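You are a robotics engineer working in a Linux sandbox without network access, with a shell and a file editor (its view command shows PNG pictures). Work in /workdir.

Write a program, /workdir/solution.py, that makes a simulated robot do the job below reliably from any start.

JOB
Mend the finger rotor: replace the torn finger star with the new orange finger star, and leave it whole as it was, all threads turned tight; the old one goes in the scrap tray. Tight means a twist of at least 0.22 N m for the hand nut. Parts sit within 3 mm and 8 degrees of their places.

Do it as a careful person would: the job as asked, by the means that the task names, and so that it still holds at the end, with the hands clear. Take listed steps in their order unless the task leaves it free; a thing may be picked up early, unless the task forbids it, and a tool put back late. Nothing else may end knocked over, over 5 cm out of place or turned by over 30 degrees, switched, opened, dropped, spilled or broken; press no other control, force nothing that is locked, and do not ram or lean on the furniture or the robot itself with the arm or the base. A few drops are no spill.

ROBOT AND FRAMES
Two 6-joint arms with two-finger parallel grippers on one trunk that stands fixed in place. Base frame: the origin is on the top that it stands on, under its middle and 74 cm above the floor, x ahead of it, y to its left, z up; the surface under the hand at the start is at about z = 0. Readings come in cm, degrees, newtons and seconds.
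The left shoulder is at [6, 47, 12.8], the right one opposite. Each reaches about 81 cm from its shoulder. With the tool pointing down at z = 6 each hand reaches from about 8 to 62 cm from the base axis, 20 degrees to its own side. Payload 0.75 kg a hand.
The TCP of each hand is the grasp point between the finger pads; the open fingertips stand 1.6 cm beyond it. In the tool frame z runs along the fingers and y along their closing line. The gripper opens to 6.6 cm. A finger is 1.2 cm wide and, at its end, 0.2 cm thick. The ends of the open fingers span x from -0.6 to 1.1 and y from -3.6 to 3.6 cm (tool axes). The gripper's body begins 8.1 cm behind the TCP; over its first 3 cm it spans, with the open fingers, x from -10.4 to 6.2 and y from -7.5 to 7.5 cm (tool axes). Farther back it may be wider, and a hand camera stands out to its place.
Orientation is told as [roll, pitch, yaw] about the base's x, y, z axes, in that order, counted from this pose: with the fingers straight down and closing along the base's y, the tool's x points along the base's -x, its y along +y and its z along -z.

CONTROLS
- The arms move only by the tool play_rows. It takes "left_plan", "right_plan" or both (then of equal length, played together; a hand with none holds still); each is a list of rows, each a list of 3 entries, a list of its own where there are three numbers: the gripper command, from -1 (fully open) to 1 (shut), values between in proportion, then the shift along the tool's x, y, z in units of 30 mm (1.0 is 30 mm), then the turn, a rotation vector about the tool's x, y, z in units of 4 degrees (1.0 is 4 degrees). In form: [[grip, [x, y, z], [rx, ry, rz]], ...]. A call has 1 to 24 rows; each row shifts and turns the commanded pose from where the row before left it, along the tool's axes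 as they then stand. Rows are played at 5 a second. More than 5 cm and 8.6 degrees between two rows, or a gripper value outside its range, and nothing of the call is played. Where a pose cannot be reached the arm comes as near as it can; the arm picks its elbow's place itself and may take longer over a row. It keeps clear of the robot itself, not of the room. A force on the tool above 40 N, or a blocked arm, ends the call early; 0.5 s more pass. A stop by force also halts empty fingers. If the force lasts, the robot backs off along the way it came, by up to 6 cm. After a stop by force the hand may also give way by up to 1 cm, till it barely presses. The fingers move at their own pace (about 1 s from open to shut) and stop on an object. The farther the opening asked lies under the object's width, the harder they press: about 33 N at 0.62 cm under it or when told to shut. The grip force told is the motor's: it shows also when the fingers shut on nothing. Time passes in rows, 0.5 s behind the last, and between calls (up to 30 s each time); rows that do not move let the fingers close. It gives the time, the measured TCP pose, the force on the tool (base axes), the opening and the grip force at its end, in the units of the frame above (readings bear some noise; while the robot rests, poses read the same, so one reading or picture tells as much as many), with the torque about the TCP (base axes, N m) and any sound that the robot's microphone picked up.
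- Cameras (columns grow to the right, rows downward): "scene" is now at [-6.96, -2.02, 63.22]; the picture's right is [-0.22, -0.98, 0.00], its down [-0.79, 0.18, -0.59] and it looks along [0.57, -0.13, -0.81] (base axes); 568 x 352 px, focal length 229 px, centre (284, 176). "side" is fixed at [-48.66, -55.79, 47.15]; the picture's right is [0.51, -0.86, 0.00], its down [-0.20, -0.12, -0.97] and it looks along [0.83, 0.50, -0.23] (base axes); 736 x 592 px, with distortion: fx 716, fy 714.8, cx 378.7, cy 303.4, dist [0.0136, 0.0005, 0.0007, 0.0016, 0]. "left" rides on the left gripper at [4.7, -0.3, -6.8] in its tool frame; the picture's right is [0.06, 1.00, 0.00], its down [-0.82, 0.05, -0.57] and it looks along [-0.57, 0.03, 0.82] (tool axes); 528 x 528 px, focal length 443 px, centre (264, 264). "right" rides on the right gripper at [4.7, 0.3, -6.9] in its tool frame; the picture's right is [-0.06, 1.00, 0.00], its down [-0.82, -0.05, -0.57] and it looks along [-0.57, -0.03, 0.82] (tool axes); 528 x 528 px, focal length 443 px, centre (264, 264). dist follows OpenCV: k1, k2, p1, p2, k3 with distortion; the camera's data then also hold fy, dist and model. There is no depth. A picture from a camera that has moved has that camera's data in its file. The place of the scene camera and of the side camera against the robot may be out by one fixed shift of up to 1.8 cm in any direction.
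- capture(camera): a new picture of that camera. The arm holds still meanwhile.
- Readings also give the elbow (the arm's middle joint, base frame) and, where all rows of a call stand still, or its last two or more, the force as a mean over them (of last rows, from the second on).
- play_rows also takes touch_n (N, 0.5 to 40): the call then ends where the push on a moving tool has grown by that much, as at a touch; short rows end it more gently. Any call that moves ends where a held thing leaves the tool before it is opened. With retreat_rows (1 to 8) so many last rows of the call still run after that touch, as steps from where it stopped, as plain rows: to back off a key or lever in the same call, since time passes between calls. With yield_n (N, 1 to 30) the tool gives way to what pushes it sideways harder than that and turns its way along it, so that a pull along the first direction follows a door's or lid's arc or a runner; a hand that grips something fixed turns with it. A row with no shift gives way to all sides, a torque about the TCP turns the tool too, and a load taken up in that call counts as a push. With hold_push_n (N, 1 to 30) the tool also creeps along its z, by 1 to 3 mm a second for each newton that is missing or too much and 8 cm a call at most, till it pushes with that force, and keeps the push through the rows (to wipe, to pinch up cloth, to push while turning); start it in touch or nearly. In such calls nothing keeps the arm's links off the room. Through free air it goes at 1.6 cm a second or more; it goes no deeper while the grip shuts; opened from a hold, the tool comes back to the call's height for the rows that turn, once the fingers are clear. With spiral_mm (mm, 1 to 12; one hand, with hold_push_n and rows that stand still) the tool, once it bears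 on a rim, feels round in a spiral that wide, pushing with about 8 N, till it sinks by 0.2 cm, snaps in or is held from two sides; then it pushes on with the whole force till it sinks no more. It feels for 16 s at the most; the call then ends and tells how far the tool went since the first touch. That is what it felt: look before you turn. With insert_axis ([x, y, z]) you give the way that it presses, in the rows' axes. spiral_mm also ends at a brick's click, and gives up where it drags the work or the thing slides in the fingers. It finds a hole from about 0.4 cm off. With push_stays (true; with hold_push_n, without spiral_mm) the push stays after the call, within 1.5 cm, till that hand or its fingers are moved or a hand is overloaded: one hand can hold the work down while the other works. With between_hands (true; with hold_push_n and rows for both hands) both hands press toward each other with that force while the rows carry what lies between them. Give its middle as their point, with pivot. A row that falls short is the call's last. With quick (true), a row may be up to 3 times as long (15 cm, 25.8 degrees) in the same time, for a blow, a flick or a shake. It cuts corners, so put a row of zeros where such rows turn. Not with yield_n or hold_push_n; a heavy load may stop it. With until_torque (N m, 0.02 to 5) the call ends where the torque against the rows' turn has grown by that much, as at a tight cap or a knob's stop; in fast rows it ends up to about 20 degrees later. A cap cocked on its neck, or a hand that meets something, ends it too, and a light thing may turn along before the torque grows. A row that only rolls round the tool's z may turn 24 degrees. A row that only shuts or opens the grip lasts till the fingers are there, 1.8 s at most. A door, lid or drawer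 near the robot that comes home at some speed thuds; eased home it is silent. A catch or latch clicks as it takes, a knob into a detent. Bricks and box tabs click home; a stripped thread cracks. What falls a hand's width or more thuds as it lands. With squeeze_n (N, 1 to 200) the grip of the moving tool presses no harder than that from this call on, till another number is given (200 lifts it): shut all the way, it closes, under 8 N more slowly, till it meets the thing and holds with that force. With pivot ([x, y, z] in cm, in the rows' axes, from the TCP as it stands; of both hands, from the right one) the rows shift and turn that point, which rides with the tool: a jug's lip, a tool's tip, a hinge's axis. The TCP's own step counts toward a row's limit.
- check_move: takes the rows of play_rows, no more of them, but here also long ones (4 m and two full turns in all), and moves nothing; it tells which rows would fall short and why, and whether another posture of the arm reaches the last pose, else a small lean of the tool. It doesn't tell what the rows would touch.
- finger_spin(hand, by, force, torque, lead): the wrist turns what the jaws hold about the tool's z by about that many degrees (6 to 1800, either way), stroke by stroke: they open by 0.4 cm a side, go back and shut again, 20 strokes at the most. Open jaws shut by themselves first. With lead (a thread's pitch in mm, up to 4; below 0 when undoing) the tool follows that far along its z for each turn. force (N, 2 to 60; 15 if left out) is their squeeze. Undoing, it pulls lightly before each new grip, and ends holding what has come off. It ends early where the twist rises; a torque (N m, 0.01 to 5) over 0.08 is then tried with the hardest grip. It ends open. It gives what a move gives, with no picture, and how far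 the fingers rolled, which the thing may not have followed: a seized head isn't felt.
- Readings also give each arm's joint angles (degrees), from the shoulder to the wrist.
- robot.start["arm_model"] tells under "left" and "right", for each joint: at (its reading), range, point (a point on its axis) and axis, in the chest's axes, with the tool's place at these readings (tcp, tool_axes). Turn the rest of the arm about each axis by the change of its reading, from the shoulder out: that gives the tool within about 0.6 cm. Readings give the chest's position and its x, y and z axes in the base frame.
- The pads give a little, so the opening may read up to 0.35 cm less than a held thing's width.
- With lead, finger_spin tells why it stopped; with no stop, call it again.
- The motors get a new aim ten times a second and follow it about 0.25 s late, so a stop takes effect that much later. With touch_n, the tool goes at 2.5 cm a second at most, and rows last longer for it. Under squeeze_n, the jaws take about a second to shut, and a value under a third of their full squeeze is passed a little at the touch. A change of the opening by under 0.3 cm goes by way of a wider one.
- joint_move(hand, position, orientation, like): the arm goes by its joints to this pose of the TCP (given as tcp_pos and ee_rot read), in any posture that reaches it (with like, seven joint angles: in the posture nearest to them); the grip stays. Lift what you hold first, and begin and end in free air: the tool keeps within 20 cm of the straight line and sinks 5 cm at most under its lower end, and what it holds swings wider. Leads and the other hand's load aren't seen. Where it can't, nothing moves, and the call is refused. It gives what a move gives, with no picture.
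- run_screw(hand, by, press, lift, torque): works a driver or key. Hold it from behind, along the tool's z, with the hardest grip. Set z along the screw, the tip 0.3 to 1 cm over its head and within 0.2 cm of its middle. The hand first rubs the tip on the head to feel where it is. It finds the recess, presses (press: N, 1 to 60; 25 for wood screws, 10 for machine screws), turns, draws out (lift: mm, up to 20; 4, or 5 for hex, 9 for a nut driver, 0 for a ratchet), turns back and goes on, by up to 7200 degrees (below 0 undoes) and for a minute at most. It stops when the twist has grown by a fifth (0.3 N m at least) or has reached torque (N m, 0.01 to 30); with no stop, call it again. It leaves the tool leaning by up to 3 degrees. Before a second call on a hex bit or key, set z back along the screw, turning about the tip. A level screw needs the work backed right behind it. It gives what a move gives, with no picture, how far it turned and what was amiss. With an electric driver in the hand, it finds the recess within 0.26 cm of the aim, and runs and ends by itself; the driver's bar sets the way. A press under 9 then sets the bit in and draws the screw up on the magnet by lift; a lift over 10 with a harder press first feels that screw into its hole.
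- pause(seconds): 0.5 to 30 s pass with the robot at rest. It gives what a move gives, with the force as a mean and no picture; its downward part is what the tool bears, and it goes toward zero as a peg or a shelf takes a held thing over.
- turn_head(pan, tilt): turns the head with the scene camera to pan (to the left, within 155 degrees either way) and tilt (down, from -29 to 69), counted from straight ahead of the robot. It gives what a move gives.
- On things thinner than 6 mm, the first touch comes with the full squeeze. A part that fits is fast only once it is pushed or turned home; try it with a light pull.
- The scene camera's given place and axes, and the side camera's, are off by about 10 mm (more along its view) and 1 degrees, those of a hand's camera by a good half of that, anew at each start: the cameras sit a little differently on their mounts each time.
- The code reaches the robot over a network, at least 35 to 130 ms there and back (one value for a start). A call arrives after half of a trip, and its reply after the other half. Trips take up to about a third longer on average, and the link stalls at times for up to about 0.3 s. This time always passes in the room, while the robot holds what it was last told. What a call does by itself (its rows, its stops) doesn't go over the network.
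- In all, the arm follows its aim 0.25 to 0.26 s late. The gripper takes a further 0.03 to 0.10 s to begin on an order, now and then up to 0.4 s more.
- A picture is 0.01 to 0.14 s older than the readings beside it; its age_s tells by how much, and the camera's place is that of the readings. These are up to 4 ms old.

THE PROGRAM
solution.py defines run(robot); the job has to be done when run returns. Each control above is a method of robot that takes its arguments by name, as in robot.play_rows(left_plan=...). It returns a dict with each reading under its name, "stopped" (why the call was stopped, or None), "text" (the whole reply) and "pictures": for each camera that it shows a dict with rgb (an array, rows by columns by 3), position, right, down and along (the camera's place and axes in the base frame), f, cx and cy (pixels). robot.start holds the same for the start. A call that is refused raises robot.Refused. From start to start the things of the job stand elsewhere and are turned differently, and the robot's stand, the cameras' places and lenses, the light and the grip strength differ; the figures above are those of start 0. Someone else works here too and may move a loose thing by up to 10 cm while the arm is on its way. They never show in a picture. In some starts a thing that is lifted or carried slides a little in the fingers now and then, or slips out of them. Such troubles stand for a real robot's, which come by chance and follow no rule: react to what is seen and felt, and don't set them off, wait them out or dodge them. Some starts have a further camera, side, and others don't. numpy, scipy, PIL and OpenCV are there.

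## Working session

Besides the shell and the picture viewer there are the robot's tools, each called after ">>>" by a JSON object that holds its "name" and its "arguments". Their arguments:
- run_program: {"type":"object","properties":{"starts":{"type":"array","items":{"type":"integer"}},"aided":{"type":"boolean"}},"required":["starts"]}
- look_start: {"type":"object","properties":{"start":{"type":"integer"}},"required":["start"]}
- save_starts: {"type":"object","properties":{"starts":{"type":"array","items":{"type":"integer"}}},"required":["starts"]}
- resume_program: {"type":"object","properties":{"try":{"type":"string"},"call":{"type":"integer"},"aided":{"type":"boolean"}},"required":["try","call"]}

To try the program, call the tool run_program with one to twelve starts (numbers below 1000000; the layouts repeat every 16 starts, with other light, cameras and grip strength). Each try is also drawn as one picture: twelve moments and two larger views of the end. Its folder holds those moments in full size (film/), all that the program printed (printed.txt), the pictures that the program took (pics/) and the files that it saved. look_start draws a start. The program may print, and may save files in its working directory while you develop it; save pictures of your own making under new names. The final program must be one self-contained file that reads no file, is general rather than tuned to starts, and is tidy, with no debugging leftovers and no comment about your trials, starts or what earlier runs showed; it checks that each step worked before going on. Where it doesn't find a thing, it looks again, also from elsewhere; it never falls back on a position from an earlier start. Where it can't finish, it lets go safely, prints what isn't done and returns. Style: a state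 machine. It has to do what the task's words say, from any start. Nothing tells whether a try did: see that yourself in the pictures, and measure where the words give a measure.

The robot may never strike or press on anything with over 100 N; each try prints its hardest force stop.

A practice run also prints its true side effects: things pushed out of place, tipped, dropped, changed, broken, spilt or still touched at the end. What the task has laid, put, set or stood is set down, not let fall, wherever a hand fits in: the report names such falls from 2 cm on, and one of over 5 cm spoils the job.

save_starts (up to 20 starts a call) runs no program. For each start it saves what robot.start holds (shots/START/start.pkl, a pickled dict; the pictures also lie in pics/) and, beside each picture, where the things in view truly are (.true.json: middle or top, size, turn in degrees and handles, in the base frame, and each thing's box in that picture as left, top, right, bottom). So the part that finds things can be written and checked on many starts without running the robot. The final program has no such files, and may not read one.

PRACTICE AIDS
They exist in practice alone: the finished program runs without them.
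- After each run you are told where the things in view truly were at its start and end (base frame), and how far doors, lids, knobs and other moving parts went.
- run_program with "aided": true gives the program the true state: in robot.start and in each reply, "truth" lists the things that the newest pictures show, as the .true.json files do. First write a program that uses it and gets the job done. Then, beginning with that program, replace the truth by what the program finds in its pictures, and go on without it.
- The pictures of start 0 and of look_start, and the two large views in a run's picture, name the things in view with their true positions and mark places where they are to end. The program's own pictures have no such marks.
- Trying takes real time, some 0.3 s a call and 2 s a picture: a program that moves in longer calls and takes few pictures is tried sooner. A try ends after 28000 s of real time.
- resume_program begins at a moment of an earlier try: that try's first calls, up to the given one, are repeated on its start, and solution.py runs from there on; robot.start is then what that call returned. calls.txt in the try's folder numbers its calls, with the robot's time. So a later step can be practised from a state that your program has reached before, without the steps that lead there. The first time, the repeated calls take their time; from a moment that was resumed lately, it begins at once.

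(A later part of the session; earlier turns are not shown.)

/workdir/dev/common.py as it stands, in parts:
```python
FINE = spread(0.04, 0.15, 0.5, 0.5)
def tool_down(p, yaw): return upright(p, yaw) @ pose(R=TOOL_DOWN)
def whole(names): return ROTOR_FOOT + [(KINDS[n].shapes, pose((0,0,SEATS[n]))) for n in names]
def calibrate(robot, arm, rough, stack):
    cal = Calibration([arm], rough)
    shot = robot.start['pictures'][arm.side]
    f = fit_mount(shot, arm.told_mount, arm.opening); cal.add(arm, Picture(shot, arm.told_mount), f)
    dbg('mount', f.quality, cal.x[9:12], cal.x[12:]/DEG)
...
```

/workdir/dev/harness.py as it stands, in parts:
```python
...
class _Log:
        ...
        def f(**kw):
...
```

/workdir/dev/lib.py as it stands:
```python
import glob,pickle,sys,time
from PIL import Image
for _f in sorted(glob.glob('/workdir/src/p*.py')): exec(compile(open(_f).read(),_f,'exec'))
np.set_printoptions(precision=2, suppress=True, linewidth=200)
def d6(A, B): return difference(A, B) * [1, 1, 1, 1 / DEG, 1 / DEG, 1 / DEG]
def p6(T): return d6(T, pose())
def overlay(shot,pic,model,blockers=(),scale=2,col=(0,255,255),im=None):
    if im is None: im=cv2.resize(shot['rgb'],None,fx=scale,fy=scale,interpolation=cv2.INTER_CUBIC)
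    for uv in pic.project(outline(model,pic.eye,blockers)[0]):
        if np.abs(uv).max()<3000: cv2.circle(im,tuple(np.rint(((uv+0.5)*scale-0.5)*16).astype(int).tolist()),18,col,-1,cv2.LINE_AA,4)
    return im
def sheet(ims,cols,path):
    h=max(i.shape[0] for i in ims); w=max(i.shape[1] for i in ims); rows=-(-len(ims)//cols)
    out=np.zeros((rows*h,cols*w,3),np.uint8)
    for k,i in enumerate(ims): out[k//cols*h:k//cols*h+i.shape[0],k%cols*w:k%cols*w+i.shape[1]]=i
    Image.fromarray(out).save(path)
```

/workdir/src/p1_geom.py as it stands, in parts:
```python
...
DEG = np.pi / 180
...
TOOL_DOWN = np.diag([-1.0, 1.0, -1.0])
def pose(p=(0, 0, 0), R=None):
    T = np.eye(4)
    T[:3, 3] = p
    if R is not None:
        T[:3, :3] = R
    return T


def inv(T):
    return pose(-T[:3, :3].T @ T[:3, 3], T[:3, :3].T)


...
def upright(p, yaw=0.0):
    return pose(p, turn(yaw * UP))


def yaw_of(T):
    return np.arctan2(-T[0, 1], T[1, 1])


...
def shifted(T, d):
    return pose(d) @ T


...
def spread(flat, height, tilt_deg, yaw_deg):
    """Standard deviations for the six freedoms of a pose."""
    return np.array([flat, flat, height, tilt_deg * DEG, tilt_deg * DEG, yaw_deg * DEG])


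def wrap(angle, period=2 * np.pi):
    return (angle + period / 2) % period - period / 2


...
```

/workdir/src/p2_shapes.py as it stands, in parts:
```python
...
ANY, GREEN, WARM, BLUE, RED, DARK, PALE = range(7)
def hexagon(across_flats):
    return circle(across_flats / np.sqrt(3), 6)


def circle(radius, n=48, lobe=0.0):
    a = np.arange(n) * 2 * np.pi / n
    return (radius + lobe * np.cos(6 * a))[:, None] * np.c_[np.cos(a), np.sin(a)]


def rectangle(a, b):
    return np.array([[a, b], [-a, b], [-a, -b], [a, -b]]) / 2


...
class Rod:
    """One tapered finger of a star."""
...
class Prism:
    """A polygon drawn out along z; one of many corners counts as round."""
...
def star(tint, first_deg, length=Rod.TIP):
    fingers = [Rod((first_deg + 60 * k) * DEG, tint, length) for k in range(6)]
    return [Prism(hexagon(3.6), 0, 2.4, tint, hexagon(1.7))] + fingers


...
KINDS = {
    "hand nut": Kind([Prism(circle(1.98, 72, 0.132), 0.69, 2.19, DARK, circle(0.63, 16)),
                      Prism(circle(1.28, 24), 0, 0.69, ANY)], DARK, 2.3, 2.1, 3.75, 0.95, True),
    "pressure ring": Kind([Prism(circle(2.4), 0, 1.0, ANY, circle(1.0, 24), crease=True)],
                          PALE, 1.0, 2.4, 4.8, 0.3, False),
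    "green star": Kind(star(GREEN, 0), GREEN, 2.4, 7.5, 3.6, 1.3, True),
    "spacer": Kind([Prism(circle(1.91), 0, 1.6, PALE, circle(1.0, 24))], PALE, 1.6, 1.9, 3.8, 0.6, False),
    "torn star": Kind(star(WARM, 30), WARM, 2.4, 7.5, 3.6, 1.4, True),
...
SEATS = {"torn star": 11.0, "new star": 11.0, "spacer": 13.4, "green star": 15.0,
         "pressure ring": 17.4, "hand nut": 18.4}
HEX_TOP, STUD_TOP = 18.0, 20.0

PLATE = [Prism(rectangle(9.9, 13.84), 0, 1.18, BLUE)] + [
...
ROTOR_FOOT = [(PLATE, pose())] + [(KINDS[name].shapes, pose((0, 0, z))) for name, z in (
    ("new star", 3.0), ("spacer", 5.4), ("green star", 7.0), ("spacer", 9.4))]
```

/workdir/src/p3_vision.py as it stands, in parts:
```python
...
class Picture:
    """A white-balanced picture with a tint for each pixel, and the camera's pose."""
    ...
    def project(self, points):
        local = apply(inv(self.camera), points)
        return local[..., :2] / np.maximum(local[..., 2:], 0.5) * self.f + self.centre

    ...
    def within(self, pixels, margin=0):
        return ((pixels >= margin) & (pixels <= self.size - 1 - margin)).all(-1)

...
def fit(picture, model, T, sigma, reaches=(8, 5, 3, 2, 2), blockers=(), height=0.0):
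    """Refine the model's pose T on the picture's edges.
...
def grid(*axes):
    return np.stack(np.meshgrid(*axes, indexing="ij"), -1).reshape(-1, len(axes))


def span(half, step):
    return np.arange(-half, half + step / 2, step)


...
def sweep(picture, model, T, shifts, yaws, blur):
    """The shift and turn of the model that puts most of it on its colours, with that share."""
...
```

View /workdir/v/a.png

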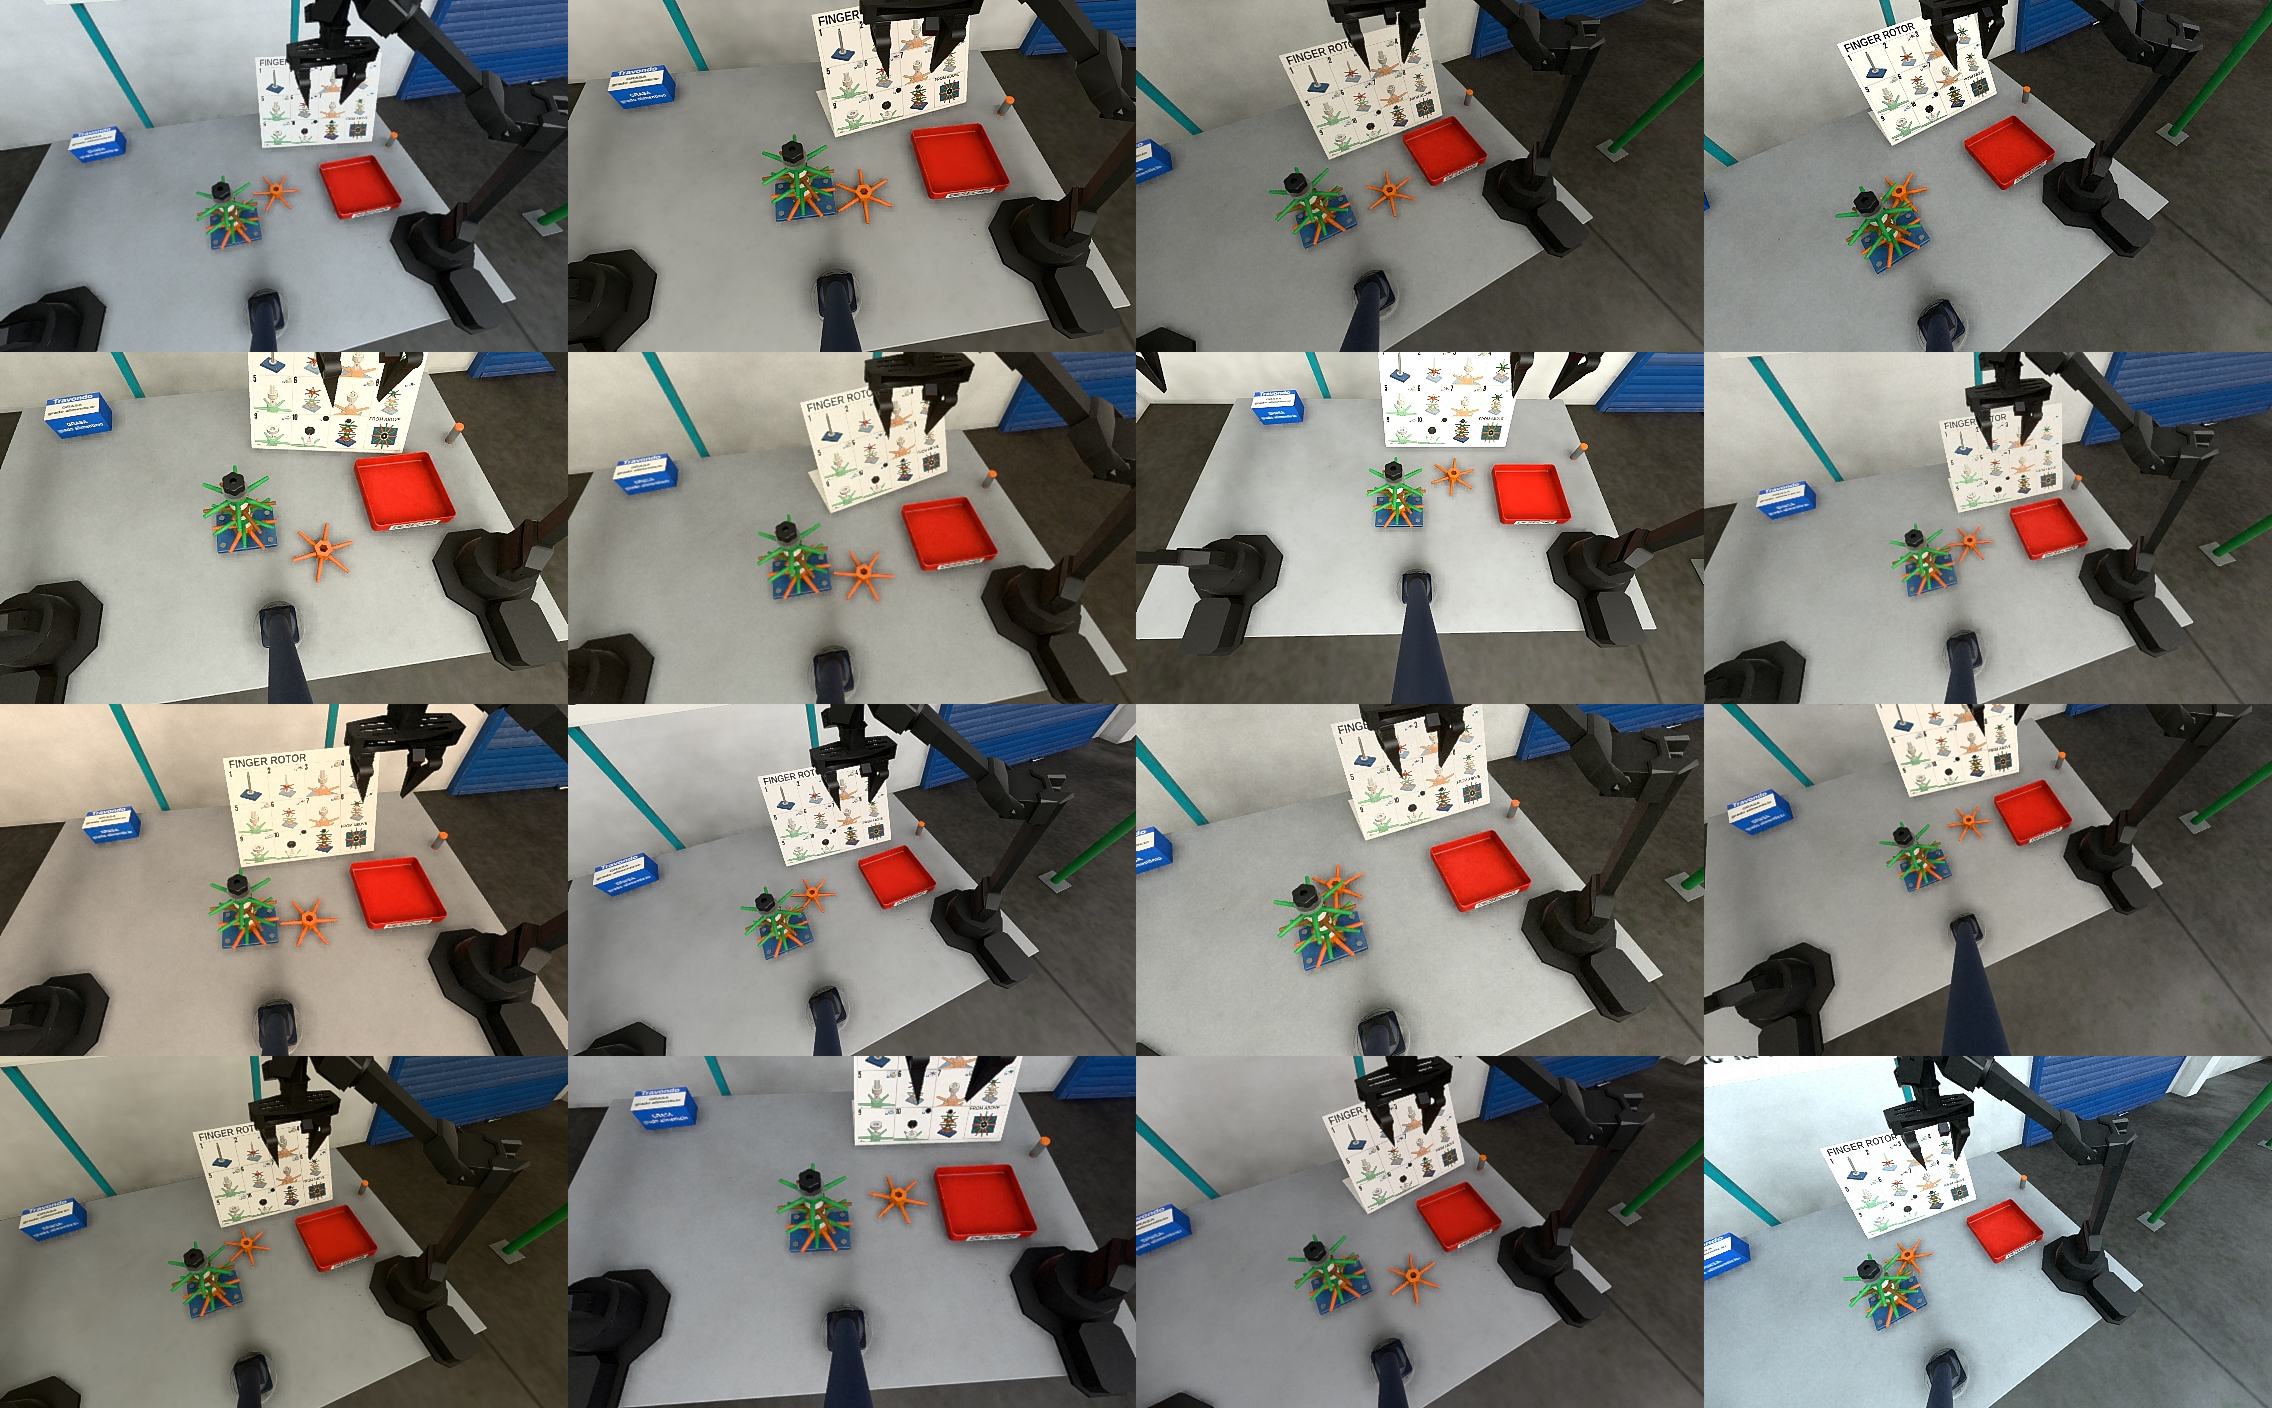

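```bash
cd /workdir && python3 - <<'E'
s=open('src/p2_shapes.py').read()
s=s.replace("hexagon(1.7))] + fingers","hexagon(1.79))] + fingers").replace("ANY, circle(1.0, 24), crease=True)","ANY, circle(1.035, 24), crease=True)").replace("PALE, circle(1.0, 24))","PALE, circle(1.03, 24))")
s=s.replace('''HEX_TOP, STUD_TOP = 18.0, 20.0
''','''THREAD_TOP, SHAFT_TOP, PITCH = 19.6, 19.8, 0.175
SHAFT = [Prism(hexagon(1.7), 11.0, 17.9, ANY), Prism(circle(0.6, 16), 17.9, SHAFT_TOP, ANY)]
TRAY_SIDE, TRAY_RIM, TRAY_FLOOR = 20.0, 3.5, 0.4
TRAY = [Prism(rectangle(TRAY_SIDE, TRAY_SIDE), 1.0, TRAY_RIM, RED)]
''')
s=s.rstrip()+'''


def rotor_model(stack):
    return ROTOR_FOOT + [(KINDS[name].shapes, pose((0, 0, SEATS[name]))) for name in stack]
'''
open('src/p2_shapes.py','w').write(s)
s=open('src/p1_geom.py').read()
s=s.replace('''def yaw_of(T):''','''def tool_down(p, yaw):
    """A tool that points down, its camera looking along the heading yaw."""
    return upright(p, yaw) @ pose(R=TOOL_DOWN)


def yaw_of(T):''')
open('src/p1_geom.py','w').write(s)
E
cat > src/p3b_find.py <<'E'
# ------------------------------------------------------------------ finders
# They redraw a picture as seen from above and slide a pattern over it.

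CELL = 0.2
PLAN_X, PLAN_Y = np.arange(-12, 68, CELL), np.arange(-64, 64, CELL)


def plan_view(picture, image, z):
    """The image laid on the height z; its rows run along x and its columns along y."""
    points = grid(PLAN_X, PLAN_Y, [z])
    pixels = picture.project(points)
    seen = picture.within(pixels) & ((points - picture.eye) @ picture.camera[:3, 2] > 1)
    shape = len(PLAN_X), len(PLAN_Y)
    view = cv2.remap(image, pixels.astype(np.float32).reshape(*shape, 2), None, cv2.INTER_LINEAR,
                     borderMode=cv2.BORDER_REPLICATE)
    return view, seen.reshape(shape)


def pattern_plane(radius):
    """The cells round a pattern's middle, as complex numbers."""
    steps = np.arange(-round(radius / CELL), round(radius / CELL) + 1) * CELL
    return steps[:, None] + 1j * steps


def slide(view, pattern):
    return cv2.filter2D(view.astype(np.float32), -1, pattern.astype(np.float32), borderType=cv2.BORDER_CONSTANT)


def balanced(inside, outside):
    return inside / inside.sum() - outside / outside.sum()


def peaks(scores, yaws, count):
    """The best places in score maps that stand for the yaws, as (score, pose)."""
    best, which, found = np.max(scores, 0), np.argmax(scores, 0), []
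    for _ in range(count):
        i, j = np.unravel_index(best.argmax(), best.shape)
        found.append((best[i, j], upright((PLAN_X[i], PLAN_Y[j], 0), yaws[which[i, j]])))
        cv2.circle(best, (int(j), int(i)), int(3 / CELL), -9, -1)
    return found


def star_places(picture, kind, count):
    view, seen = plan_view(picture, picture.mask(kind.tint, 0.6), Rod.HEIGHT)
    plane, first = pattern_plane(9), np.angle(complex(*kind.shapes[1].way[:2]))
    r, yaws, scores = np.abs(plane), np.arange(15) * 4 * DEG, []
    for yaw in yaws:
        aside = r * np.abs(np.sin(wrap(np.angle(plane) - yaw - first, 60 * DEG)))
        scores.append(slide(view * seen, balanced((aside < 0.45) & (r < 7.4), (aside > 1) & (r > 3.5) & (r < 9))))
    return peaks(scores, yaws, count)


def disc_places(picture, kind, count):
    body = kind.shapes[0]
    grey = cv2.GaussianBlur(picture.rgb.mean(2), (0, 0), 0.6)
    view, seen = plan_view(picture, grey, body.high)
    along_x, along_y = np.gradient(cv2.GaussianBlur(view, (0, 0), 0.7))
    slope = (along_x + 1j * along_y) * seen
    field = slope ** 2 / (np.abs(slope) ** 2 + 0.012 ** 2)
    plane = pattern_plane(3.4)
    r, outer, bore = np.abs(plane), *(np.linalg.norm(rim, axis=1).mean() for rim in (body.corners, body.bore))
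    rims = np.exp(-((r - outer) / CELL) ** 2) + (kind.tint == PALE) * np.exp(-((r - bore) / CELL) ** 2)
    pattern = rims / rims.sum() * np.exp(2j * np.angle(plane))
    score = slide(field.real, pattern.real) + slide(field.imag, pattern.imag)
    face = (r > bore + 0.2) & (r < outer - 0.2)
    score *= slide(plan_view(picture, picture.mask(kind.tint, 0.6), body.high)[0] * seen, face / face.sum())
    return peaks([score], [0.0], count)


def likely_places(picture, name, count=4):
    """Where a part may lie on the table, best first."""
    kind = KINDS[name]
    is_star = len(kind.shapes) > 2
    found = (star_places if is_star else disc_places)(picture, kind, count)
    return [T for score, T in found if score > 0.25]


def find_tray(picture):
    """The scrap tray's pose, or None."""
    view, seen = plan_view(picture, picture.mask(RED, 0.6), TRAY_RIM / 2)
    plane, yaws, scores = pattern_plane(18), np.arange(-45, 45, 5) * DEG, []
    for yaw in yaws:
        turned = plane * np.exp(-1j * yaw)
        out = np.maximum(np.abs(turned.real), np.abs(turned.imag)) - TRAY_SIDE / 2
        scores.append(slide((view - 0.5) * seen, balanced((out < 0) & (out > -2.5), (out > 0) & (out < 2.5))))
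    (score, T), = peaks(scores, yaws, 1)
    if score < 0.4:
        return None
    return fit(picture, [(TRAY, pose())], T, spread(1.5, 0.05, 0.1, 6), (14, 8, 5, 3)).pose


def find_rotor(picture, stack):
    """The rotor's fit in a picture of the whole table, or None."""
    view, seen = plan_view(picture, picture.mask(BLUE, 0.6), 1.2)
    green = plan_view(picture, picture.mask(GREEN, 0.6), 7.6)[0] * seen
    r = np.abs(pattern_plane(14))
    score = slide(view * seen, balanced(r < 7, (r > 10) & (r < 14))) * slide(green, (r < 8) / (r < 8).sum())
    (_, T), = peaks([score], [0.0], 1)
    model = rotor_model(stack)
    _, T = sweep(picture, model, T, grid(span(5, 0.5), span(5, 0.5), [0]), np.arange(-90, 90, 5) * DEG, 1.5)
    _, T = sweep(picture, model, T, grid(span(1, 0.25), span(1, 0.25), span(3, 1)), span(4, 2) * DEG, 1)
    found = fit(picture, model, T, spread(1, 1.5, 1.5, 3), (3, 2, 2), height=8)
    return found if found.quality > 0.4 else None


def blots(picture, balls):
    """A mask of the balls (x, y, z, radius) in the picture."""
    mask = np.zeros(picture.tint.shape, np.uint8)
    depths = (balls[:, :3] - picture.eye) @ picture.camera[:3, 2]
    for pixel, depth, radius in zip(picture.project(balls[:, :3]), depths, balls[:, 3]):
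        if depth > radius:
            stretch = np.hypot(1, np.linalg.norm(pixel - picture.centre) / picture.f)
            cv2.circle(mask, tuple(int(c) for c in pixel), int(radius / depth * picture.f * min(stretch, 1.5)), 1, -1)
    return mask


E
cat > dev/t9.py <<'E'
exec(open('/workdir/dev/lib.py').read())
import json
full=['torn star','spacer','green star','pressure ring','hand nut']
for s in range(16):
    d=pickle.load(open(f'shots/{s}/start.pkl','rb')); pic=Picture(d['pictures']['scene'])
    tr=json.load(open(glob.glob(f'shots/{s}/pics/*scene.true.json')[0]))
    tr=tr if isinstance(tr,list) else [v for v in tr.values() if isinstance(v,list)][0]
    g=lambda n:[t for t in tr if t['name']==n]
    rot=pose((*g('hand nut')[0]['centre'][:2],0)); star=[t for t in g('orange finger star') if t['centre'][2]<2][0]; tray=g('scrap tray')[0]
    t=time.time(); f=find_rotor(pic,full); t1=time.time()-t
    f2=fit(pic,rotor_model(full),shifted(rot,f.pose[:3,3]-rot[:3,3]),spread(1.5,1.5,1,1),(3,2,2),height=8)
    pic.camera=rot@inv(f2.pose)@pic.camera
    t=time.time(); c=star_places(pic,KINDS['new star'],3); t2=time.time()-t; t=time.time(); T=find_tray(pic); t3=time.time()-t
    print(s,'q %.2f'%f.quality,d6(f.pose,rot),'star',[('%.2f'%sc,(P[:2,3]-star['centre'][:2]).round(1).tolist(),round(wrap(yaw_of(P)/DEG-star['yaw']-90,60))) for sc,P in c[:2]],'tray',T[:2,3]-tray['centre'][:2],round(yaw_of(T)/DEG),'%.1f %.1f %.1f'%(t1,t2,t3))
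log=pickle.load(open('runs/008_start0/log.pkl','rb')); views=pickle.load(open('runs/008_start0/views.pkl','rb'))
for i,cam,tool,op,stack,held in views:
    pic=Picture(log[i][2]['pictures']['left'],cam)
    T=find_tray(pic)
    if T is not None: print(i,'tray',p6(T))
    if held is None and tool[2,3]<12:
        for n in KINDS:
            K=KINDS[n]; c=(star_places if len(K.shapes)>2 else disc_places)(pic,K,2)
            print(i,n,[('%.2f'%sc,P[:2,3].round(1).tolist()) for sc,P in c if sc>.1])
E
python3 dev/t9.py
```

```text
0 q 0.59 [-0.9   0.85 -0.23  0.42  1.36  0.23] star [('0.88', [0.1, 0.0], -1), ('0.36', [-8.1, 14.8], 11)] tray [ 0.88 -0.07] 0 0.6 0.2 0.3
1 q 0.76 [ 2.98 -0.22 -0.96  1.08 -0.51 -0.53] star [('0.94', [-0.0, -0.1], 0), ('0.45', [2.6, 15.1], -24)] tray [-0.15 -0.03] 0 0.6 0.2 0.2
2 q 0.73 [ 2.24  0.99  1.32  0.32  0.1  -0.36] star [('0.94', [-0.0, 0.0], 1), ('0.38', [2.4, 18.6], -19)] tray [ 0.92 -0.11] -1 0.4 0.2 0.2
3 q 0.77 [ 0.93 -1.11 -1.06  0.    0.47  0.28] star [('0.75', [-0.0, 0.0], 1), ('0.45', [-9.8, 7.4], 25)] tray [-0.11  0.03] 0 0.4 0.2 0.3
4 q 0.76 [ 0.41 -1.32 -0.25 -0.04 -0.6   0.08] star [('0.88', [0.1, 0.0], -2), ('0.43', [9.3, 17.8], -6)] tray [ 0.74 -0.1 ] -1 0.4 0.2 0.2
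5 q 0.71 [ 3.2   0.62  0.93 -0.1  -1.12  0.72] star [('0.92', [-0.1, 0.0], 2), ('0.39', [4.1, 16.2], 18)] tray [ 0.64 -0.16] 0 0.4 0.2 0.2
6 q 0.63 [ 2.38  0.17  1.79  0.82 -1.1  -0.27] star [('0.91', [0.1, -0.2], 0), ('0.40', [-11.1, 18.0], -16)] tray [-0.04 -0.09] -1 0.4 0.2 0.2
7 q 0.58 [1.97 0.41 0.59 0.33 0.13 0.07] star [('0.85', [-0.0, 0.0], 2), ('0.37', [2.6, 1.6], -26)] tray [ 0.86 -0.14] 0 0.4 0.2 0.2
8 q 0.72 [ 0.7  -1.03  2.41 -1.1  -0.63 -0.46] star [('0.92', [-0.0, 0.0], -1), ('0.39', [1.8, 15.8], 3)] tray [ 0.38 -0.13] -1 0.4 0.2 0.2
9 q 0.65 [ 0.13 -1.17 -0.37 -0.5   0.04 -0.36] star [('0.88', [0.1, -0.2], -2), ('0.36', [2.9, 1.0], -26)] tray [ 0.68 -0.19] 0 0.4 0.2 0.2
10 q 0.77 [-0.33  0.94  1.31  0.32  0.25 -0.45] star [('0.64', [0.2, 0.0], 0), ('0.36', [1.4, -2.8], -28)] tray [ 0.66 -0.12] 0 0.4 0.2 0.2
11 q 0.60 [ 0.11 -1.03 -2.5  -0.39  0.74  0.09] star [('0.91', [-0.0, -0.2], 0), ('0.38', [-9.0, 19.8], 20)] tray [-0.24 -0.1 ] 0 0.4 0.2 0.2
12 q 0.71 [ 0.62  0.29  0.42  0.27 -0.68 -1.12] star [('0.92', [0.2, -0.1], 2), ('0.43', [14.0, -54.3], 2)] tray [ 0.59 -0.2 ] 0 0.4 0.2 0.3
13 q 0.76 [-0.55  0.02  1.65  0.4   0.79 -0.25] star [('0.96', [0.1, -0.1], 0), ('0.44', [-6.5, 20.5], 20)] tray [-0.02 -0.02] 0 0.4 0.2 0.2
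14 q 0.73 [-0.34 -1.26  0.28 -0.45  0.23  0.03] star [('0.94', [-0.0, -0.1], 1), ('0.37', [8.4, 18.7], -11)] tray [ 0.44 -0.17] 0 0.6 0.2 0.2
15 q 0.70 [ 0.74  0.3   1.58  0.2   0.34 -0.52] star [('0.83', [0.1, -0.1], -1), ('0.37', [3.1, -0.3], 23)] tray [ 0.83 -0.07] 0 0.4 0.2 0.2
120 tray [ 29.24 -37.97  -0.01  -0.    -0.     0.63]
123 tray [ 29.25 -34.02  -0.     0.    -0.    -0.07]
125 tray [ 29.24 -34.08  -0.     0.     0.    -0.09]
127 tray [ 29.2  -34.29  -0.    -0.01   0.01  -0.92]
134 hand nut [('0.74', [35.0, 22.0]), ('0.21', [31.2, 32.0])]
134 pressure ring [('0.89', [27.0, 24.0]), ('0.18', [33.4, 21.4])]
134 green star []
134 spacer [('0.63', [26.6, 24.0]), ('0.18', [33.2, 21.8])]
134 torn star []
134 new star []
142 tray [ 29.06 -34.12  -0.02  -0.     0.01  -0.22]
150 tray [ 29.06 -34.43   0.    -0.02   0.01  -1.15]
153 tray [ 28.98 -33.94   0.     0.     0.    -0.01]
164 hand nut [('0.22', [30.0, 44.0]), ('0.12', [30.4, 27.8])]
164 pressure ring [('0.38', [25.8, 41.8]), ('0.37', [31.2, 39.6])]
164 green star [('0.74', [25.8, 36.0]), ('0.33', [28.8, 35.6])]
164 spacer [('0.41', [25.8, 41.4]), ('0.35', [30.6, 39.2])]
164 torn star []
164 new star []
172 tray [ 29.06 -34.06  -0.02  -0.     0.01  -0.04]
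176 tray [ 29.18 -34.39  -0.01  -0.01   0.01  -0.97]
187 tray [ 29.16 -37.88  -0.01  -0.     0.     0.07]
194 hand nut [('0.72', [35.0, 22.0]), ('0.38', [32.0, 22.2])]
194 pressure ring [('0.95', [27.0, 24.0]), ('0.74', [19.0, 24.0])]
194 green star [('0.12', [28.2, 31.4])]
194 spacer [('0.92', [19.0, 23.8]), ('0.67', [26.4, 24.0])]
194 torn star []
194 new star []
202 tray [ 29.06 -34.12  -0.02  -0.     0.01  -0.01]
208 tray [ 29.   -34.35   0.01  -0.03   0.    -1.24]
225 hand nut [('0.22', [44.4, 39.6]), ('0.14', [42.8, 24.8])]
225 pressure ring [('0.22', [46.6, 32.0]), ('0.20', [38.6, 36.8])]
225 green star []
225 spacer [('0.30', [46.6, 31.8]), ('0.27', [38.4, 36.6])]
225 torn star [('0.68', [41.2, 32.2]), ('0.31', [43.8, 33.8])]
225 new star [('0.68', [41.2, 32.2]), ('0.31', [43.8, 33.8])]
233 tray [ 29.08 -34.09  -0.02  -0.     0.02  -0.21]
```

```bash
cd /workdir && cat > dev/t10.py <<'E'
exec(open('/workdir/dev/lib.py').read())
log=pickle.load(open('runs/008_start0/log.pkl','rb')); views=pickle.load(open('runs/008_start0/views.pkl','rb'))
ims=[]
for i,cam,tool,op,stack,held in views:
    if i not in (123,153): continue
    shot=log[i][2]['pictures']['left']; pic=Picture(shot,cam)
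    m=[([Prism(rectangle(20,20),0,3.5,RED,rectangle(18.8,18.8),crease=True)],pose((29.05,-35,0)))]
    im=overlay(shot,pic,m,(),4); c=pic.project(np.array([29,-35,2.]))*4
    ims.append(im[int(c[1]-350):int(c[1]+350),max(0,int(c[0]-500)):int(c[0]+500)])
d=pickle.load(open('shots/0/start.pkl','rb')); ims.append(cv2.resize(d['pictures']['right']['rgb'][:200,:280],None,fx=3.5,fy=3.5))
d=pickle.load(open('shots/3/start.pkl','rb')); ims.append(cv2.resize(d['pictures']['right']['rgb'][:250,:360],None,fx=2.8,fy=2.8))
sheet(ims,2,'v/a.png')
E
python3 dev/t10.py
```

```text
(no output)
```

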